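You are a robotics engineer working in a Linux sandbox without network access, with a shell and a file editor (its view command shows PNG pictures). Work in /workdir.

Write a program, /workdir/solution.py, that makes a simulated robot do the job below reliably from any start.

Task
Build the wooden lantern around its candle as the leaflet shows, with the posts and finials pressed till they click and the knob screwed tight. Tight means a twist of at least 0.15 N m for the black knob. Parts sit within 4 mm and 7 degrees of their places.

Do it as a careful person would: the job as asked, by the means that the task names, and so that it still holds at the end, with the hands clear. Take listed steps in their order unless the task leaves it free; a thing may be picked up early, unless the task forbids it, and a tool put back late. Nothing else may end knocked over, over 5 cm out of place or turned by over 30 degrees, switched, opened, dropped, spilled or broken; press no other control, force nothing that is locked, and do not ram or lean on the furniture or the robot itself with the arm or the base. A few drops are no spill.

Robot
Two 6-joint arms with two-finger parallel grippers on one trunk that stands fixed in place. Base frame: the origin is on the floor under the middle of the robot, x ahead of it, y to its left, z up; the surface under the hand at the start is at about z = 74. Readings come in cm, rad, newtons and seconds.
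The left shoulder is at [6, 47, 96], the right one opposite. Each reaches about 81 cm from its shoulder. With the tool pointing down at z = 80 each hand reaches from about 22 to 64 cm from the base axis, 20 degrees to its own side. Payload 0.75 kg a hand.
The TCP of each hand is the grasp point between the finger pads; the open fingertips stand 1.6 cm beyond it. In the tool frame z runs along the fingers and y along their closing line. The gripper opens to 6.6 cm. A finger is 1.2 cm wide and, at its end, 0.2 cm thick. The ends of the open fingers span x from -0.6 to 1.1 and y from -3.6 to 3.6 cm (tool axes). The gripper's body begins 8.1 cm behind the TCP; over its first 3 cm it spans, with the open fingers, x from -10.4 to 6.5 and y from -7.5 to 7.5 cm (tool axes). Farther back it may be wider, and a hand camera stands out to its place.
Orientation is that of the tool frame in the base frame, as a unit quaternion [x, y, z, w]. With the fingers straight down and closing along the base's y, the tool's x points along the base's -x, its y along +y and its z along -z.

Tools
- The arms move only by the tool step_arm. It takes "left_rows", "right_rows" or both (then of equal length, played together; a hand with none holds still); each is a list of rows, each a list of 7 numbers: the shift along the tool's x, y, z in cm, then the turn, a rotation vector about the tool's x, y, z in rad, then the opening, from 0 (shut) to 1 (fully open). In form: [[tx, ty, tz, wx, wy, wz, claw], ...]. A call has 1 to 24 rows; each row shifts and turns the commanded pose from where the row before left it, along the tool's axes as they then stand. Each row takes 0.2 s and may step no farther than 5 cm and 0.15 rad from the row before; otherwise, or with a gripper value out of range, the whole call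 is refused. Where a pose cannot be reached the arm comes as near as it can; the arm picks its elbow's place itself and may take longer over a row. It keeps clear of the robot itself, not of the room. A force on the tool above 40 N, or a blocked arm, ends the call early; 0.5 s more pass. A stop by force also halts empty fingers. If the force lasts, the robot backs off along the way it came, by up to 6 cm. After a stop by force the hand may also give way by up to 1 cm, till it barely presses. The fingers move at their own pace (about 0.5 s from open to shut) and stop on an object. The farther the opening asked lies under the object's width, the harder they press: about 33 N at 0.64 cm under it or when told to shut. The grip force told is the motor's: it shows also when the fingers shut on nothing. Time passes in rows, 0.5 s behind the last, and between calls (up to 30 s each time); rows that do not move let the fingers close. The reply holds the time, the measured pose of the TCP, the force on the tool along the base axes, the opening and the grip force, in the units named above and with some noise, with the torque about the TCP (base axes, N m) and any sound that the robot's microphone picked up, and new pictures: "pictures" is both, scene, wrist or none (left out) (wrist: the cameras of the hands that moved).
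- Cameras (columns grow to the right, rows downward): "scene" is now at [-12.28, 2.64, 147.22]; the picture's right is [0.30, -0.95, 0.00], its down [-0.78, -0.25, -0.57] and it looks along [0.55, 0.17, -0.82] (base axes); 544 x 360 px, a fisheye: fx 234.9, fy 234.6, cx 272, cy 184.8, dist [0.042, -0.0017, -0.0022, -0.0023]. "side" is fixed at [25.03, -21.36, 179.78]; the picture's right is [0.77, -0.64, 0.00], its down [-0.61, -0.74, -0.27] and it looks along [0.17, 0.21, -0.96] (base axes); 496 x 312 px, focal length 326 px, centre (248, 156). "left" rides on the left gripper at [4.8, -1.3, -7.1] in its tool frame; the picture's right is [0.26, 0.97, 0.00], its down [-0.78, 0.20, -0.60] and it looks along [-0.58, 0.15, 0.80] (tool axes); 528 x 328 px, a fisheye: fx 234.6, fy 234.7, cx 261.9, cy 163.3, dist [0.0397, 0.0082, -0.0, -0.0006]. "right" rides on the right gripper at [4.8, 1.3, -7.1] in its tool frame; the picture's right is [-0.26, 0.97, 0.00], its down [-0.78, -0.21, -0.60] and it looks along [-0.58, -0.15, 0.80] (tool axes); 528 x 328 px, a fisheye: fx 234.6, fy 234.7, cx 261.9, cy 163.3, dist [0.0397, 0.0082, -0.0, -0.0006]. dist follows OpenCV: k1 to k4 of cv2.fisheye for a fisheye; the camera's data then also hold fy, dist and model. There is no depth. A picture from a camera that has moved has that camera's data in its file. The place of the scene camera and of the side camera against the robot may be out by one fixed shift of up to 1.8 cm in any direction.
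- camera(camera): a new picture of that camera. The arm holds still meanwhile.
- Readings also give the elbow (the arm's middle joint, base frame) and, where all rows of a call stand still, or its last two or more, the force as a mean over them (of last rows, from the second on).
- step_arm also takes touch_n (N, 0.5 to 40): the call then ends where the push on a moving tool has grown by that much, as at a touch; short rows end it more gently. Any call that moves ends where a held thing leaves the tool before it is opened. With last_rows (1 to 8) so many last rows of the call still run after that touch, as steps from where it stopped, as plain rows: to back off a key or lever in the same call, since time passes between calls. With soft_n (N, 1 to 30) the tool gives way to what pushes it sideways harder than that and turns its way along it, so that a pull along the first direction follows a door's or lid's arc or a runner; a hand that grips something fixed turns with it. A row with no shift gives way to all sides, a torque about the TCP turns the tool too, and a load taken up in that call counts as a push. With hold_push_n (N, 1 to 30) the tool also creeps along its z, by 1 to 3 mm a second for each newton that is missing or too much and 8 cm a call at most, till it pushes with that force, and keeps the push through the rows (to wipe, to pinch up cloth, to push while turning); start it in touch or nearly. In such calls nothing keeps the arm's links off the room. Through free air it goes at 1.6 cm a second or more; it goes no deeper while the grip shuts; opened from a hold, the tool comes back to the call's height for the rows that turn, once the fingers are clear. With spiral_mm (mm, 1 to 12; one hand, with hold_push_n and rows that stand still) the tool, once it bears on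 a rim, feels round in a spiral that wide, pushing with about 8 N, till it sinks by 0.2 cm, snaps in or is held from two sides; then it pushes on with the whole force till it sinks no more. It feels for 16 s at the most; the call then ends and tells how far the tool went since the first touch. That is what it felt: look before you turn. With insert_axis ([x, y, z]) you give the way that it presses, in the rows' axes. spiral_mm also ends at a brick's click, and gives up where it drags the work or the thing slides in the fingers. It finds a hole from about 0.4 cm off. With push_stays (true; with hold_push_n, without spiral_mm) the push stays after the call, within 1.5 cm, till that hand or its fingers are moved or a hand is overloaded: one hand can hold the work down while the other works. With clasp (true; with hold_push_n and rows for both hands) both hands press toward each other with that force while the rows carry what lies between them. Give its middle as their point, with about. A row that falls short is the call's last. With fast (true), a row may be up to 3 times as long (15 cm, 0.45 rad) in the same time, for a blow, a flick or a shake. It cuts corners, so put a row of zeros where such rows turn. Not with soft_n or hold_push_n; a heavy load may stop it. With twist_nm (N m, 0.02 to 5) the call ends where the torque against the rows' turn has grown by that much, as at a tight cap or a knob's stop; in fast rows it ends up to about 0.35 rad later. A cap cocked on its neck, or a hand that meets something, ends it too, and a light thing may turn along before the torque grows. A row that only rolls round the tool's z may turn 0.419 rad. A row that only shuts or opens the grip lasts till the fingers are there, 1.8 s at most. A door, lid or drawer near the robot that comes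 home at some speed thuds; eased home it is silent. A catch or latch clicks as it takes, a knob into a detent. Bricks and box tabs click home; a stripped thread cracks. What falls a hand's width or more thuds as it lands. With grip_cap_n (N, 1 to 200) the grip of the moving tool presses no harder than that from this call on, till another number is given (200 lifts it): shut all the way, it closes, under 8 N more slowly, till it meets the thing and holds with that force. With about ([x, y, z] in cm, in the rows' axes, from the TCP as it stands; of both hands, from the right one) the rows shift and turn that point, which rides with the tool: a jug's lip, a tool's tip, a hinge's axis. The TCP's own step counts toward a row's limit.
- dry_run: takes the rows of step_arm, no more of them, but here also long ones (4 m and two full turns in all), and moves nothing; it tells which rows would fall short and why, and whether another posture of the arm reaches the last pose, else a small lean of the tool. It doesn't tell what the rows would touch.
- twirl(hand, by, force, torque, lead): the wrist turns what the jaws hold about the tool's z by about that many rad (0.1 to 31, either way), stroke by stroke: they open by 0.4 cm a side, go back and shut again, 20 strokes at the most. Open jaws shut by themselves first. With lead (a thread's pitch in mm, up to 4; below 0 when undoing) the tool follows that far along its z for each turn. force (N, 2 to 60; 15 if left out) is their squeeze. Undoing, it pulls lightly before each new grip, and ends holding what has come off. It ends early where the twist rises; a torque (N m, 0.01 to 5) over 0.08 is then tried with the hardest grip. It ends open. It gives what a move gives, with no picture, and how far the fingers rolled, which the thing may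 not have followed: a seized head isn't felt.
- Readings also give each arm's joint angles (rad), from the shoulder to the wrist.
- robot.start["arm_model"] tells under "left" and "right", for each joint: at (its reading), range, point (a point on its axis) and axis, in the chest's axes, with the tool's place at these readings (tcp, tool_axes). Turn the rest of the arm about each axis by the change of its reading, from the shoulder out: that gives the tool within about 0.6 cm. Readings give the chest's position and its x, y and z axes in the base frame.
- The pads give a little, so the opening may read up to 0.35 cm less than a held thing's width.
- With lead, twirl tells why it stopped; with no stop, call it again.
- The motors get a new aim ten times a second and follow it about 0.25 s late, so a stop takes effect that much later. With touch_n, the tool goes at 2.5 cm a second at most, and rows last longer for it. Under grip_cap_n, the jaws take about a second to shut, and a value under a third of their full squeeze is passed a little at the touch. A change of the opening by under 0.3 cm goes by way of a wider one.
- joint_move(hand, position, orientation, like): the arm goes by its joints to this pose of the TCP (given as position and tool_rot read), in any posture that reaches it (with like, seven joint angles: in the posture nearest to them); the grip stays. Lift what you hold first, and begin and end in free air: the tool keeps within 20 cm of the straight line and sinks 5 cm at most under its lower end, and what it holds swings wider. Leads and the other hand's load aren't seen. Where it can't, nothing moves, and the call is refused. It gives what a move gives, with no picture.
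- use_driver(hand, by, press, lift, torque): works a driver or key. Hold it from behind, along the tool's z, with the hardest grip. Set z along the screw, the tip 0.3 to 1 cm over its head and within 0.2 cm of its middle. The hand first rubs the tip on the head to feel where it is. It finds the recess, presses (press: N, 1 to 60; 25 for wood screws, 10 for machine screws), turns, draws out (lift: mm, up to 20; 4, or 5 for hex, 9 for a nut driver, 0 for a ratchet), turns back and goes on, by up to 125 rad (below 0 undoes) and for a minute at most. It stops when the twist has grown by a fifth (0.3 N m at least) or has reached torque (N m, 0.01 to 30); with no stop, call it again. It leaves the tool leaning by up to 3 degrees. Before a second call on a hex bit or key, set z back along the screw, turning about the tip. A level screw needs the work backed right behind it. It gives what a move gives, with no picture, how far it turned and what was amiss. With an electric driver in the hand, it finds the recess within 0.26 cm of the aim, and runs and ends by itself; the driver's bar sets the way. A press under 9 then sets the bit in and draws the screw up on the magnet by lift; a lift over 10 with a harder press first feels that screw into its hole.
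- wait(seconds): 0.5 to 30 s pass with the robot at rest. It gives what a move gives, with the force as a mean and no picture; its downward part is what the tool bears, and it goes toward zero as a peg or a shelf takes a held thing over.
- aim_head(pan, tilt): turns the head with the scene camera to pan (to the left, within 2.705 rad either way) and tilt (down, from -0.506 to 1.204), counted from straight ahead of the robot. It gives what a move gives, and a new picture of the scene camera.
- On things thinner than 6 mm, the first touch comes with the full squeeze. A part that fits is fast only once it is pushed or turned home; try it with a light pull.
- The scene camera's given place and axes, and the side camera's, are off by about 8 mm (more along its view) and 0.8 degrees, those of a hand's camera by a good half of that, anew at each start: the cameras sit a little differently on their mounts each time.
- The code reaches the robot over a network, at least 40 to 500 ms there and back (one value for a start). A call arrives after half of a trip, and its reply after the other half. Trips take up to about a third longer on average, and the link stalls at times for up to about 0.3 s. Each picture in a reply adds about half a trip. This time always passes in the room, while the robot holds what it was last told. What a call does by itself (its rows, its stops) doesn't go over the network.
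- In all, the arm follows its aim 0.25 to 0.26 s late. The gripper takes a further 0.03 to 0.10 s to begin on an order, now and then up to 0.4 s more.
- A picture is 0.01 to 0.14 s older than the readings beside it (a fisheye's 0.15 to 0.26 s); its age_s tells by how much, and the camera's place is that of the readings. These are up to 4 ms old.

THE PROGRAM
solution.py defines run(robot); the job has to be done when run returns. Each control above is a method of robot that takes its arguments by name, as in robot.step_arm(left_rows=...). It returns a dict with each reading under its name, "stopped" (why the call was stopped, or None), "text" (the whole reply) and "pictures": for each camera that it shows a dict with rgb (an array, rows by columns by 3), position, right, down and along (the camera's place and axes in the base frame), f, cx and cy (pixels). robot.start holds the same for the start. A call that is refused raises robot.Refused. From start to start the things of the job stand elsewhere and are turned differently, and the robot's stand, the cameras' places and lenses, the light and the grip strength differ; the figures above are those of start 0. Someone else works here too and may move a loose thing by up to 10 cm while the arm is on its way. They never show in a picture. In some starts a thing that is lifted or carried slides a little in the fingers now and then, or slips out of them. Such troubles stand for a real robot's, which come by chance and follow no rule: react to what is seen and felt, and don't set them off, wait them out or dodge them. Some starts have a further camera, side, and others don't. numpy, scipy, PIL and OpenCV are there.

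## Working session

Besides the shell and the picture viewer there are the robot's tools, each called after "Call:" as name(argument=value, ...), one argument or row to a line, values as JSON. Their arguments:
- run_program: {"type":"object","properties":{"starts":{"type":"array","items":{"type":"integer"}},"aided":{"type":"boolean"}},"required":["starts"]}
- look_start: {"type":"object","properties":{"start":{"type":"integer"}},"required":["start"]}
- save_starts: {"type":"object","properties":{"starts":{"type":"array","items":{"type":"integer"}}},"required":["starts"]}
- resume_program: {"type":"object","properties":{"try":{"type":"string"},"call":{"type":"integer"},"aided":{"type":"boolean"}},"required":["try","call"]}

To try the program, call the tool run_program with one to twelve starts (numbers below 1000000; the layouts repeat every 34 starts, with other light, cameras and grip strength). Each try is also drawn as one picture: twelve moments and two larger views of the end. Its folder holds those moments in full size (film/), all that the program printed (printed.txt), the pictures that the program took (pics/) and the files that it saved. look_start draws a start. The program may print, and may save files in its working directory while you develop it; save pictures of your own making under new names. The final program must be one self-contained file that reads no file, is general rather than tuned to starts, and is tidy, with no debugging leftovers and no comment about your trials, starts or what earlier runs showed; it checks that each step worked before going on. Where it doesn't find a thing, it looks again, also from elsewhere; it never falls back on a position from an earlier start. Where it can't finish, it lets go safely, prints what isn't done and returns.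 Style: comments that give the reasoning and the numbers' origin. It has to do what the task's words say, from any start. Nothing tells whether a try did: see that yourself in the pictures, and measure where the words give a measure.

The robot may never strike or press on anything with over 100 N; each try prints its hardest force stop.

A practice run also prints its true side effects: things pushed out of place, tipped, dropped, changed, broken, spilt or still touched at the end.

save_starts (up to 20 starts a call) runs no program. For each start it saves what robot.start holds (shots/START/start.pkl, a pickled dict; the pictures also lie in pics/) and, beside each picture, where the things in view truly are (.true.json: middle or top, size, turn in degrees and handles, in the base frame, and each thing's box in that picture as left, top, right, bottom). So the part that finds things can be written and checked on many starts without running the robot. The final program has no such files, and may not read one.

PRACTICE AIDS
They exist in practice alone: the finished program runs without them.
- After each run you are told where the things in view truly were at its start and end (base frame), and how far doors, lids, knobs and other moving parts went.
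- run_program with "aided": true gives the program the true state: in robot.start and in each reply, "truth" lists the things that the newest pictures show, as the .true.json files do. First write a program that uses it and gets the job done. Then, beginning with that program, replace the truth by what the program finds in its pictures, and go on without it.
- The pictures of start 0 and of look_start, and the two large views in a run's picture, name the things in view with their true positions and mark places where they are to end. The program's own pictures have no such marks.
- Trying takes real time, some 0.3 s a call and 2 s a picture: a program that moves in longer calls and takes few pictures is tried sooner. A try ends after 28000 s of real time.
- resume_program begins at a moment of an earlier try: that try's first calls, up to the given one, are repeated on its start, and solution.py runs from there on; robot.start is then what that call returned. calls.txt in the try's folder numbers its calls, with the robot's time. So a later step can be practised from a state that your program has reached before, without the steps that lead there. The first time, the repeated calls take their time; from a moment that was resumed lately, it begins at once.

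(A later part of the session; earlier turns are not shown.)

Call:
run_program(
  starts=[46,47,48,49,50,51,52,53,54,55,56,57],
  aided=true,
)

```text
start 46: the program ran to its end; ended at 117 s after 43 calls; force stops 0; side effects: none; picture: runs/019_start46/film.png
truly, at the start (base frame, cm): lantern base middle [52.0, 10.4, 75.3], turned -169.0 degrees; candle dish middle [57.2, -7.5, 74.7], turned 97.0 degrees; battery candle middle [49.2, -31.3, 78.9], turned 0.0 degrees; cross panel middle [46.7, 43.1, 80.9], turned -90.0 degrees; cross panel middle [51.9, 43.1, 80.9], turned -90.0 degrees; cross panel middle [57.1, 43.2, 80.9], turned -90.0 degrees; cross panel middle [62.3, 43.2, 80.9], turned -90.0 degrees; roof plate middle [61.3, -23.5, 79.5], turned 180.0 degrees; large roof block middle [34.1, 1.8, 74.6], turned 166.0 degrees; medium roof block middle [35.8, -6.2, 74.6], turned -80.0 degrees; small roof block middle [30.0, -25.9, 74.6], turned -29.0 degrees; white bead middle [40.3, 11.5, 74.9], turned -135.0 degrees; corner post middle [46.8, 30.1, 82.0], turned -90.0 degrees; corner post middle [52.0, 30.1, 82.0], turned -90.0 degrees; corner post middle [57.2, 30.2, 82.0], turned -90.0 degrees; corner post middle [62.4, 30.2, 82.0], turned -90.0 degrees
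truly, at the end (base frame, cm): lantern base middle [52.0, 10.4, 75.3], turned -169.0 degrees; candle dish middle [57.2, -7.5, 74.7], turned 97.0 degrees; battery candle middle [49.2, -31.3, 78.9], turned 0.0 degrees; cross panel middle [46.7, 43.1, 80.9], turned -90.0 degrees; cross panel middle [51.9, 43.1, 80.9], turned -90.0 degrees; cross panel middle [57.1, 43.2, 80.9], turned -90.0 degrees; cross panel middle [62.3, 43.2, 80.9], turned -90.0 degrees; roof plate middle [61.3, -23.5, 79.5], turned 180.0 degrees; large roof block middle [34.1, 1.8, 74.6], turned 166.0 degrees; medium roof block middle [35.8, -6.2, 74.6], turned -80.0 degrees; small roof block middle [30.0, -25.9, 74.6], turned -29.0 degrees; white bead middle [40.3, 11.5, 74.9], turned -135.0 degrees; corner post middle [46.8, 30.1, 82.0], turned -90.0 degrees; corner post middle [52.0, 30.1, 82.0], turned -90.0 degrees; corner post middle [57.2, 30.2, 82.0], turned -90.0 degrees; corner post middle [62.4, 30.2, 82.0], turned -90.0 degrees
The lantern is built.
calls 43 pics 16 cpu 19 left 0

start 47: the program ran to its end; ended at 118 s after 43 calls; force stops 0; side effects: none; picture: runs/019_start47/film.png
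truly, at the start (base frame, cm): lantern base middle [51.0, -1.7, 75.3], turned -89.0 degrees; candle dish middle [54.3, -39.0, 75.2], turned -6.0 degrees; battery candle middle [37.8, -15.4, 78.4], turned 125.0 degrees; cross panel middle [39.0, 29.5, 80.9], turned -90.0 degrees; cross panel middle [44.2, 29.5, 80.9], turned -90.0 degrees; cross panel middle [49.4, 29.5, 80.9], turned -90.0 degrees; cross panel middle [54.6, 29.5, 80.9], turned -90.0 degrees; roof plate middle [41.4, -30.0, 79.6], turned 16.0 degrees; large roof block middle [37.9, -26.2, 75.1], turned -90.0 degrees; medium roof block middle [62.4, -55.5, 74.6], turned -25.0 degrees; small roof block middle [37.6, -3.0, 74.6], turned 104.0 degrees; white bead middle [31.9, 3.1, 74.9], turned -78.0 degrees; corner post middle [39.0, 16.5, 82.0], turned -90.0 degrees; corner post middle [44.2, 16.5, 82.0], turned -90.0 degrees; corner post middle [49.4, 16.5, 82.0], turned -90.0 degrees; corner post middle [54.6, 16.5, 82.0], turned -90.0 degrees
truly, at the end (base frame, cm): lantern base middle [51.0, -1.7, 75.3], turned -89.0 degrees; candle dish middle [54.3, -39.0, 75.2], turned -6.0 degrees; battery candle middle [37.8, -15.4, 78.4], turned 125.0 degrees; cross panel middle [39.0, 29.5, 80.9], turned -90.0 degrees; cross panel middle [44.2, 29.5, 80.9], turned -90.0 degrees; cross panel middle [49.4, 29.5, 80.9], turned -90.0 degrees; cross panel middle [54.6, 29.5, 80.9], turned -90.0 degrees; roof plate middle [41.4, -30.0, 79.6], turned 16.0 degrees; large roof block middle [37.9, -26.2, 75.1], turned -90.0 degrees; medium roof block middle [62.4, -55.5, 74.6], turned -25.0 degrees; small roof block middle [37.6, -3.0, 74.6], turned 104.0 degrees; white bead middle [31.9, 3.1, 74.9], turned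 -78.0 degrees; corner post middle [39.0, 16.5, 82.0], turned -90.0 degrees; corner post middle [44.2, 16.5, 82.0], turned -90.0 degrees; corner post middle [49.4, 16.5, 82.0], turned -90.0 degrees; corner post middle [54.6, 16.5, 82.0], turned -90.0 degrees
The lantern is built.
calls 43 pics 16 cpu 20 left 0

start 48: the program ran to its end; ended at 112 s after 39 calls; force stops 0; side effects: none; picture: runs/019_start48/film.png
truly, at the start (base frame, cm): lantern base middle [54.7, -1.0, 75.3], turned -96.0 degrees; candle dish middle [40.3, -50.0, 74.7], turned 19.0 degrees; battery candle middle [38.9, -28.7, 78.9], turned 154.0 degrees; cross panel middle [41.5, 32.8, 80.9], turned -87.0 degrees; cross panel middle [46.7, 33.0, 80.9], turned -87.0 degrees; cross panel middle [51.9, 33.3, 80.9], turned -87.0 degrees; cross panel middle [57.1, 33.5, 80.9], turned -87.0 degrees; roof plate middle [55.1, -25.0, 79.6], turned -82.0 degrees; large roof block middle [62.3, -50.4, 74.6], turned 101.0 degrees; medium roof block middle [41.2, -9.5, 74.6], turned 114.0 degrees; small roof block middle [32.4, -25.2, 75.1], turned 163.0 degrees; white bead middle [26.4, 24.7, 74.9], turned -131.0 degrees; corner post middle [42.2, 19.8, 82.0], turned -87.0 degrees; corner post middle [47.4, 20.0, 82.0], turned -87.0 degrees; corner post middle [52.6, 20.3, 82.0], turned -87.0 degrees; corner post middle [57.7, 20.6, 82.0], turned -87.0 degrees
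truly, at the end (base frame, cm): lantern base middle [54.7, -1.0, 75.3], turned -96.0 degrees; candle dish middle [40.3, -50.0, 74.7], turned 19.0 degrees; battery candle middle [38.9, -28.7, 78.9], turned 154.0 degrees; cross panel middle [41.5, 32.8, 80.9], turned -87.0 degrees; cross panel middle [46.7, 33.0, 80.9], turned -87.0 degrees; cross panel middle [51.9, 33.3, 80.9], turned -87.0 degrees; cross panel middle [57.1, 33.5, 80.9], turned -87.0 degrees; roof plate middle [55.1, -25.0, 79.6], turned -82.0 degrees; large roof block middle [62.3, -50.4, 74.6], turned 101.0 degrees; medium roof block middle [41.2, -9.5, 74.6], turned 114.0 degrees; small roof block middle [32.4, -25.2, 75.1], turned 163.0 degrees; white bead middle [26.4, 24.7, 74.9], turned -131.0 degrees; corner post middle [42.2, 19.8, 82.0], turned -87.0 degrees; corner post middle [47.4, 20.0, 82.0], turned -87.0 degrees; corner post middle [52.6, 20.3, 82.0], turned -87.0 degrees; corner post middle [57.7, 20.6, 82.0], turned -87.0 degrees
The lantern is built.
calls 39 pics 14 cpu 17 left 0

start 49: the program ran to its end; ended at 101 s after 37 calls; force stops 0; side effects: none; picture: runs/019_start49/film.png
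truly, at the start (base frame, cm): lantern base middle [56.4, -7.3, 75.3], turned 88.0 degrees; candle dish middle [45.1, -56.6, 74.7], turned 137.0 degrees; battery candle middle [77.6, -48.1, 78.4], turned -73.0 degrees; cross panel middle [45.9, 28.9, 80.9], turned -98.0 degrees; cross panel middle [51.1, 28.2, 80.9], turned -98.0 degrees; cross panel middle [56.2, 27.5, 80.9], turned -98.0 degrees; cross panel middle [61.4, 26.8, 80.9], turned -98.0 degrees; roof plate middle [47.9, -35.8, 79.2], turned -174.0 degrees; large roof block middle [38.3, -0.2, 74.6], turned -150.0 degrees; medium roof block middle [35.6, -47.3, 75.1], turned -84.0 degrees; small roof block middle [57.3, -40.9, 75.1], turned -40.0 degrees; white bead middle [37.2, 33.9, 75.4], turned -92.0 degrees; corner post middle [44.1, 16.0, 82.0], turned -98.0 degrees; corner post middle [49.3, 15.3, 82.0], turned -98.0 degrees; corner post middle [54.4, 14.6, 82.0], turned -98.0 degrees; corner post middle [59.6, 13.9, 82.0], turned -98.0 degrees
truly, at the end (base frame, cm): lantern base middle [56.4, -7.3, 75.3], turned 88.0 degrees; candle dish middle [45.1, -56.6, 74.7], turned 137.0 degrees; battery candle middle [77.6, -48.1, 78.4], turned -73.0 degrees; cross panel middle [45.9, 28.9, 80.9], turned -98.0 degrees; cross panel middle [51.1, 28.2, 80.9], turned -98.0 degrees; cross panel middle [56.2, 27.5, 80.9], turned -98.0 degrees; cross panel middle [61.4, 26.8, 80.9], turned -98.0 degrees; roof plate middle [47.9, -35.8, 79.2], turned -174.0 degrees; large roof block middle [38.3, -0.2, 74.6], turned -150.0 degrees; medium roof block middle [35.6, -47.3, 75.1], turned -84.0 degrees; small roof block middle [57.3, -40.9, 75.1], turned -40.0 degrees; white bead middle [37.2, 33.9, 75.4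], turned -92.0 degrees; corner post middle [44.1, 16.0, 82.0], turned -98.0 degrees; corner post middle [49.3, 15.3, 82.0], turned -98.0 degrees; corner post middle [54.4, 14.6, 82.0], turned -98.0 degrees; corner post middle [59.6, 13.9, 82.0], turned -98.0 degrees
The lantern is built.
calls 37 pics 13 cpu 18 left 0

start 50: the program ran to its end; ended at 120 s after 41 calls; force stops 0; side effects: none; picture: runs/019_start50/film.png
truly, at the start (base frame, cm): lantern base middle [40.4, 4.0, 75.3], turned 93.0 degrees; candle dish middle [55.8, -44.2, 74.7], turned 144.0 degrees; battery candle middle [33.3, -40.9, 78.4], turned -80.0 degrees; cross panel middle [44.0, 39.5, 80.9], turned -90.0 degrees; cross panel middle [49.2, 39.5, 80.9], turned -90.0 degrees; cross panel middle [54.4, 39.5, 80.9], turned -90.0 degrees; cross panel middle [59.6, 39.5, 80.9], turned -90.0 degrees; roof plate middle [53.6, -15.9, 79.6], turned -147.0 degrees; large roof block middle [61.9, 5.9, 74.6], turned 48.0 degrees; medium roof block middle [40.3, -31.8, 75.1], turned 89.0 degrees; small roof block middle [46.0, -34.2, 75.1], turned -173.0 degrees; white bead middle [31.2, 39.1, 74.9], turned 104.0 degrees; corner post middle [44.0, 26.5, 82.0], turned -90.0 degrees; corner post middle [49.2, 26.5, 82.0], turned -90.0 degrees; corner post middle [54.4, 26.5, 82.0], turned -90.0 degrees; corner post middle [59.6, 26.5, 82.0], turned -90.0 degrees
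truly, at the end (base frame, cm): lantern base middle [40.4, 4.0, 75.3], turned 93.0 degrees; candle dish middle [55.8, -44.2, 74.7], turned 144.0 degrees; battery candle middle [33.3, -40.9, 78.4], turned -80.0 degrees; cross panel middle [44.0, 39.5, 80.9], turned -90.0 degrees; cross panel middle [49.2, 39.5, 80.9], turned -90.0 degrees; cross panel middle [54.4, 39.5, 80.9], turned -90.0 degrees; cross panel middle [59.6, 39.5, 80.9], turned -90.0 degrees; roof plate middle [53.6, -15.9, 79.6], turned -147.0 degrees; large roof block middle [61.9, 5.9, 74.6], turned 48.0 degrees; medium roof block middle [40.3, -31.8, 75.1], turned 89.0 degrees; small roof block middle [46.0, -34.2, 75.1], turned -173.0 degrees; white bead middle [31.2, 39.1, 74.9], turned 104.0 degrees; corner post middle [44.0, 26.5, 82.0], turned -90.0 degrees; corner post middle [49.2, 26.5, 82.0], turned -90.0 degrees; corner post middle [54.4, 26.5, 82.0], turned -90.0 degrees; corner post middle [59.6, 26.5, 82.0], turned -90.0 degrees
The lantern is built.
calls 41 pics 15 cpu 19 left 0

start 51: the program ran to its end; ended at 106 s after 43 calls; force stops 0; side effects: none; picture: runs/019_start51/film.png
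truly, at the start (base frame, cm): lantern base middle [59.4, 6.7, 75.3], turned -109.0 degrees; candle dish middle [64.4, -44.8, 74.7], turned -165.0 degrees; battery candle middle [35.5, -22.0, 78.9], turned 66.0 degrees; cross panel middle [44.0, 39.5, 80.9], turned -90.0 degrees; cross panel middle [49.2, 39.5, 80.9], turned -90.0 degrees; cross panel middle [54.4, 39.5, 80.9], turned -90.0 degrees; cross panel middle [59.6, 39.5, 80.9], turned -90.0 degrees; roof plate middle [37.8, 2.2, 77.9], turned 141.0 degrees; large roof block middle [42.9, -16.2, 75.1], turned -90.0 degrees; medium roof block middle [48.0, -29.9, 75.1], turned 50.0 degrees; small roof block middle [29.6, -10.7, 74.6], turned -16.0 degrees; white bead middle [38.0, 15.2, 74.9], turned 170.0 degrees; corner post middle [44.0, 26.5, 82.0], turned -90.0 degrees; corner post middle [49.2, 26.5, 82.0], turned -90.0 degrees; corner post middle [54.4, 26.5, 82.0], turned -90.0 degrees; corner post middle [59.6, 26.5, 82.0], turned -90.0 degrees
truly, at the end (base frame, cm): lantern base middle [59.4, 6.7, 75.3], turned -109.0 degrees; candle dish middle [64.4, -44.8, 74.7], turned -165.0 degrees; battery candle middle [35.5, -22.0, 78.9], turned 66.0 degrees; cross panel middle [44.0, 39.5, 80.9], turned -90.0 degrees; cross panel middle [49.2, 39.5, 80.9], turned -90.0 degrees; cross panel middle [54.4, 39.5, 80.9], turned -90.0 degrees; cross panel middle [59.6, 39.5, 80.9], turned -90.0 degrees; roof plate middle [37.8, 2.2, 77.9], turned 141.0 degrees; large roof block middle [42.9, -16.2, 75.1], turned -90.0 degrees; medium roof block middle [48.0, -29.9, 75.1], turned 50.0 degrees; small roof block middle [29.6, -10.7, 74.6], turned -16.0 degrees; white bead middle [38.0, 15.2, 74.9],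 turned 170.0 degrees; corner post middle [44.0, 26.5, 82.0], turned -90.0 degrees; corner post middle [49.2, 26.5, 82.0], turned -90.0 degrees; corner post middle [54.4, 26.5, 82.0], turned -90.0 degrees; corner post middle [59.6, 26.5, 82.0], turned -90.0 degrees
The lantern is built.
calls 43 pics 16 cpu 19 left 0

start 52: the program ran to its end; ended at 103 s after 37 calls; force stops 0; side effects: none; picture: runs/019_start52/film.png
truly, at the start (base frame, cm): lantern base middle [55.1, 1.5, 75.3], turned -9.0 degrees; candle dish middle [34.9, -12.0, 74.7], turned -59.0 degrees; battery candle middle [53.9, -40.4, 78.9], turned 32.0 degrees; cross panel middle [37.2, 35.2, 80.9], turned -85.0 degrees; cross panel middle [42.3, 35.6, 80.9], turned -85.0 degrees; cross panel middle [47.5, 36.0, 80.9], turned -85.0 degrees; cross panel middle [52.7, 36.5, 80.9], turned -85.0 degrees; roof plate middle [39.5, -51.2, 79.0], turned 174.0 degrees; large roof block middle [65.4, -31.6, 74.6], turned 14.0 degrees; medium roof block middle [47.5, -12.1, 74.6], turned -171.0 degrees; small roof block middle [51.2, -21.4, 75.1], turned 7.0 degrees; white bead middle [34.8, 21.0, 75.4], turned 93.0 degrees; corner post middle [38.3, 22.2, 82.0], turned -85.0 degrees; corner post middle [43.4, 22.7, 82.0], turned -85.0 degrees; corner post middle [48.6, 23.1, 82.0], turned -85.0 degrees; corner post middle [53.8, 23.5, 82.0], turned -85.0 degrees
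truly, at the end (base frame, cm): lantern base middle [55.1, 1.5, 75.3], turned -9.0 degrees; candle dish middle [34.9, -12.0, 74.7], turned -59.0 degrees; battery candle middle [53.9, -40.4, 78.9], turned 32.0 degrees; cross panel middle [37.2, 35.2, 80.9], turned -85.0 degrees; cross panel middle [42.3, 35.6, 80.9], turned -85.0 degrees; cross panel middle [47.5, 36.0, 80.9], turned -85.0 degrees; cross panel middle [52.7, 36.5, 80.9], turned -85.0 degrees; roof plate middle [39.5, -51.2, 79.0], turned 174.0 degrees; large roof block middle [65.4, -31.6, 74.6], turned 14.0 degrees; medium roof block middle [47.5, -12.1, 74.6], turned -171.0 degrees; small roof block middle [51.2, -21.4, 75.1], turned 7.0 degrees; white bead middle [34.8, 21.0, 75.4], turned 93.0 degrees; corner post middle [38.3, 22.2, 82.0], turned -85.0 degrees; corner post middle [43.4, 22.7, 82.0], turned -85.0 degrees; corner post middle [48.6, 23.1, 82.0], turned -85.0 degrees; corner post middle [53.8, 23.5, 82.0], turned -85.0 degrees
The lantern is built.
calls 37 pics 13 cpu 16 left 0

start 53: the program ran to its end; ended at 103 s after 37 calls; force stops 0; side effects: none; picture: runs/019_start53/film.png
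truly, at the start (base frame, cm): lantern base middle [55.3, -3.5, 75.3], turned 16.0 degrees; candle dish middle [51.2, -55.8, 74.7], turned 100.0 degrees; battery candle middle [74.2, -30.5, 78.4], turned 107.0 degrees; cross panel middle [45.4, 29.4, 80.9], turned -87.0 degrees; cross panel middle [50.6, 29.7, 80.9], turned -87.0 degrees; cross panel middle [55.8, 30.0, 80.9], turned -87.0 degrees; cross panel middle [61.0, 30.3, 80.9], turned -87.0 degrees; roof plate middle [50.5, -29.5, 79.4], turned 18.0 degrees; large roof block middle [34.9, -15.4, 74.6], turned 160.0 degrees; medium roof block middle [41.6, 1.3, 74.6], turned -48.0 degrees; small roof block middle [53.6, -46.3, 75.1], turned -179.0 degrees; white bead middle [52.1, 22.3, 75.4], turned 162.0 degrees; corner post middle [46.1, 16.5, 82.0], turned -87.0 degrees; corner post middle [51.3, 16.7, 82.0], turned -87.0 degrees; corner post middle [56.5, 17.0, 82.0], turned -87.0 degrees; corner post middle [61.7, 17.3, 82.0], turned -87.0 degrees
truly, at the end (base frame, cm): lantern base middle [55.3, -3.5, 75.3], turned 16.0 degrees; candle dish middle [51.2, -55.8, 74.7], turned 100.0 degrees; battery candle middle [74.2, -30.5, 78.4], turned 107.0 degrees; cross panel middle [45.4, 29.4, 80.9], turned -87.0 degrees; cross panel middle [50.6, 29.7, 80.9], turned -87.0 degrees; cross panel middle [55.8, 30.0, 80.9], turned -87.0 degrees; cross panel middle [61.0, 30.3, 80.9], turned -87.0 degrees; roof plate middle [50.5, -29.5, 79.4], turned 18.0 degrees; large roof block middle [34.9, -15.4, 74.6], turned 160.0 degrees; medium roof block middle [41.6, 1.3, 74.6], turned -48.0 degrees; small roof block middle [53.6, -46.3, 75.1], turned -179.0 degrees; white bead middle [52.1, 22.3, 75.4],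 turned 162.0 degrees; corner post middle [46.1, 16.5, 82.0], turned -87.0 degrees; corner post middle [51.3, 16.7, 82.0], turned -87.0 degrees; corner post middle [56.5, 17.0, 82.0], turned -87.0 degrees; corner post middle [61.7, 17.3, 82.0], turned -87.0 degrees
The lantern is built.
calls 37 pics 13 cpu 18 left 0

start 54: the program ran to its end; ended at 111 s after 43 calls; force stops 0; side effects: none; picture: runs/019_start54/film.png
truly, at the start (base frame, cm): lantern base middle [55.5, -8.3, 75.3], turned -100.0 degrees; candle dish middle [32.9, -58.1, 74.7], turned 5.0 degrees; battery candle middle [57.2, -52.8, 78.9], turned -177.0 degrees; cross panel middle [45.8, 27.5, 80.9], turned -98.0 degrees; cross panel middle [51.0, 26.8, 80.9], turned -98.0 degrees; cross panel middle [56.1, 26.1, 80.9], turned -98.0 degrees; cross panel middle [61.3, 25.5, 80.9], turned -98.0 degrees; roof plate middle [51.1, -35.0, 79.6], turned 151.0 degrees; large roof block middle [42.1, -20.5, 74.6], turned -94.0 degrees; medium roof block middle [33.4, -8.6, 74.6], turned 31.0 degrees; small roof block middle [59.9, -22.7, 74.6], turned 95.0 degrees; white bead middle [41.0, 0.8, 74.9], turned -22.0 degrees; corner post middle [44.1, 14.6, 82.0], turned -98.0 degrees; corner post middle [49.3, 13.9, 82.0], turned -98.0 degrees; corner post middle [54.4, 13.3, 82.0], turned -98.0 degrees; corner post middle [59.6, 12.6, 82.0], turned -98.0 degrees
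truly, at the end (base frame, cm): lantern base middle [55.5, -8.3, 75.3], turned -100.0 degrees; candle dish middle [32.9, -58.1, 74.7], turned 5.0 degrees; battery candle middle [57.2, -52.8, 78.9], turned -177.0 degrees; cross panel middle [45.8, 27.5, 80.9], turned -98.0 degrees; cross panel middle [51.0, 26.8, 80.9], turned -98.0 degrees; cross panel middle [56.1, 26.1, 80.9], turned -98.0 degrees; cross panel middle [61.3, 25.5, 80.9], turned -98.0 degrees; roof plate middle [51.1, -35.0, 79.6], turned 151.0 degrees; large roof block middle [42.1, -20.5, 74.6], turned -94.0 degrees; medium roof block middle [33.4, -8.6, 74.6], turned 31.0 degrees; small roof block middle [59.9, -22.7, 74.6], turned 95.0 degrees; white bead middle [41.0, 0.8, 74.9], turned -22.0 degrees; corner post middle [44.1, 14.6, 82.0], turned -98.0 degrees; corner post middle [49.3, 13.9, 82.0], turned -98.0 degrees; corner post middle [54.4, 13.3, 82.0], turned -98.0 degrees; corner post middle [59.6, 12.6, 82.0], turned -98.0 degrees
The lantern is built.
calls 43 pics 16 cpu 23 left 0

start 55: the program ran to its end; ended at 106 s after 37 calls; force stops 0; side effects: none; picture: runs/019_start55/film.png
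truly, at the start (base frame, cm): lantern base middle [47.2, 3.2, 75.3], turned -1.0 degrees; candle dish middle [45.2, -37.6, 75.2], turned -177.0 degrees; battery candle middle [41.2, -48.1, 78.4], turned -121.0 degrees; cross panel middle [38.7, 37.8, 80.9], turned -81.0 degrees; cross panel middle [43.9, 38.7, 80.9], turned -81.0 degrees; cross panel middle [49.0, 39.5, 80.9], turned -81.0 degrees; cross panel middle [54.1, 40.3, 80.9], turned -81.0 degrees; roof plate middle [50.7, -20.4, 79.6], turned -86.0 degrees; large roof block middle [31.5, -20.1, 75.1], turned -79.0 degrees; medium roof block middle [36.5, -34.7, 75.1], turned 25.0 degrees; small roof block middle [34.6, -10.6, 74.6], turned -150.0 degrees; white bead middle [49.9, 30.6, 75.4], turned 100.0 degrees; corner post middle [40.8, 25.0, 82.0], turned -81.0 degrees; corner post middle [45.9, 25.8, 82.0], turned -81.0 degrees; corner post middle [51.1, 26.7, 82.0], turned -81.0 degrees; corner post middle [56.2, 27.5, 82.0], turned -81.0 degrees
truly, at the end (base frame, cm): lantern base middle [47.2, 3.2, 75.3], turned -1.0 degrees; candle dish middle [45.2, -37.6, 75.2], turned -177.0 degrees; battery candle middle [41.2, -48.1, 78.4], turned -121.0 degrees; cross panel middle [38.7, 37.8, 80.9], turned -81.0 degrees; cross panel middle [43.9, 38.7, 80.9], turned -81.0 degrees; cross panel middle [49.0, 39.5, 80.9], turned -81.0 degrees; cross panel middle [54.1, 40.3, 80.9], turned -81.0 degrees; roof plate middle [50.7, -20.4, 79.6], turned -86.0 degrees; large roof block middle [31.5, -20.1, 75.1], turned -79.0 degrees; medium roof block middle [36.5, -34.7, 75.1], turned 25.0 degrees; small roof block middle [34.6, -10.6, 74.6], turned -150.0 degrees; white bead middle [49.9, 30.6, 75.4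], turned 100.0 degrees; corner post middle [40.8, 25.0, 82.0], turned -81.0 degrees; corner post middle [45.9, 25.8, 82.0], turned -81.0 degrees; corner post middle [51.1, 26.7, 82.0], turned -81.0 degrees; corner post middle [56.2, 27.5, 82.0], turned -81.0 degrees
The lantern is built.
calls 37 pics 13 cpu 18 left 0

start 56: the program ran to its end; ended at 128 s after 41 calls; force stops 0; side effects: none; picture: runs/019_start56/film.png
truly, at the start (base frame, cm): lantern base middle [49.5, 10.6, 75.3], turned -98.0 degrees; candle dish middle [56.3, -2.5, 74.7], turned -89.0 degrees; battery candle middle [71.2, -20.4, 78.4], turned -83.0 degrees; cross panel middle [45.7, 46.9, 80.9], turned -89.0 degrees; cross panel middle [50.9, 47.0, 80.9], turned -89.0 degrees; cross panel middle [56.1, 47.1, 80.9], turned -89.0 degrees; cross panel middle [61.3, 47.1, 80.9], turned -89.0 degrees; roof plate middle [38.7, -6.7, 79.6], turned -83.0 degrees; medium roof block middle [35.2, 1.7, 74.6], turned -163.0 degrees; small roof block middle [50.0, -30.4, 75.1], turned -3.0 degrees; white bead middle [57.7, 39.1, 75.4], turned -84.0 degrees; corner post middle [45.9, 33.9, 82.0], turned -89.0 degrees; corner post middle [51.1, 34.0, 82.0], turned -89.0 degrees; corner post middle [56.3, 34.1, 82.0], turned -89.0 degrees; corner post middle [61.5, 34.1, 82.0], turned -89.0 degrees; black knob middle [65.4, 18.8, 75.5], turned 49.0 degrees
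truly, at the end (base frame, cm): lantern base middle [49.5, 10.6, 75.3], turned -98.0 degrees; candle dish middle [56.3, -2.5, 74.7], turned -89.0 degrees; battery candle middle [71.2, -20.4, 78.4], turned -83.0 degrees; cross panel middle [45.7, 46.9, 80.9], turned -89.0 degrees; cross panel middle [50.9, 47.0, 80.9], turned -89.0 degrees; cross panel middle [56.1, 47.1, 80.9], turned -89.0 degrees; cross panel middle [61.3, 47.1, 80.9], turned -89.0 degrees; roof plate middle [38.7, -6.7, 79.6], turned -83.0 degrees; large roof block middle [37.0, -11.0, 75.1], turned -164.0 degrees; medium roof block middle [35.2, 1.7, 74.6], turned -163.0 degrees; small roof block middle [50.0, -30.4, 75.1], turned -3.0 degrees; white bead middle [57.7, 39.1, 75.4], turned -84.0 degrees; corner post middle [45.9, 33.9, 82.0], turned -89.0 degrees; corner post middle [51.1, 34.0, 82.0], turned -89.0 degrees; corner post middle [56.3, 34.1, 82.0], turned -89.0 degrees; corner post middle [61.5, 34.1, 82.0], turned -89.0 degrees
The lantern is built.
calls 41 pics 15 cpu 41 left 0

start 57: the program ran to its end; ended at 120 s after 41 calls; force stops 0; side effects: none; picture: runs/019_start57/film.png
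truly, at the start (base frame, cm): lantern base middle [58.9, 8.3, 75.3], turned -165.0 degrees; candle dish middle [51.0, -31.3, 75.2], turned 83.0 degrees; battery candle middle [69.9, -44.8, 78.4], turned -118.0 degrees; cross panel middle [45.5, 45.1, 80.9], turned -101.0 degrees; cross panel middle [50.6, 44.0, 80.9], turned -101.0 degrees; cross panel middle [55.7, 43.0, 80.9], turned -101.0 degrees; cross panel middle [60.8, 42.0, 80.9], turned -101.0 degrees; roof plate middle [59.0, -8.5, 79.2], turned -92.0 degrees; large roof block middle [44.0, -19.1, 75.1], turned -79.0 degrees; medium roof block middle [32.8, -5.4, 74.6], turned -31.0 degrees; small roof block middle [29.6, -39.8, 74.6], turned -154.0 degrees; white bead middle [40.7, 4.7, 74.9], turned 156.0 degrees; corner post middle [43.0, 32.3, 82.0], turned -101.0 degrees; corner post middle [48.1, 31.3, 82.0], turned -101.0 degrees; corner post middle [53.2, 30.3, 82.0], turned -101.0 degrees; corner post middle [58.2, 29.2, 82.0], turned -101.0 degrees
truly, at the end (base frame, cm): lantern base middle [58.9, 8.3, 75.3], turned -165.0 degrees; candle dish middle [51.0, -31.3, 75.2], turned 83.0 degrees; battery candle middle [69.9, -44.8, 78.4], turned -118.0 degrees; cross panel middle [45.5, 45.1, 80.9], turned -101.0 degrees; cross panel middle [50.6, 44.0, 80.9], turned -101.0 degrees; cross panel middle [55.7, 43.0, 80.9], turned -101.0 degrees; cross panel middle [60.8, 42.0, 80.9], turned -101.0 degrees; roof plate middle [59.0, -8.5, 79.2], turned -92.0 degrees; large roof block middle [44.0, -19.1, 75.1], turned -79.0 degrees; medium roof block middle [32.8, -5.4, 74.6], turned -31.0 degrees; small roof block middle [29.6, -39.8, 74.6], turned -154.0 degrees; white bead middle [40.7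, 4.7, 74.9], turned 156.0 degrees; corner post middle [43.0, 32.3, 82.0], turned -101.0 degrees; corner post middle [48.1, 31.3, 82.0], turned -101.0 degrees; corner post middle [53.2, 30.3, 82.0], turned -101.0 degrees; corner post middle [58.2, 29.2, 82.0], turned -101.0 degrees
The lantern is built.
calls 41 pics 15 cpu 19 left 0
```

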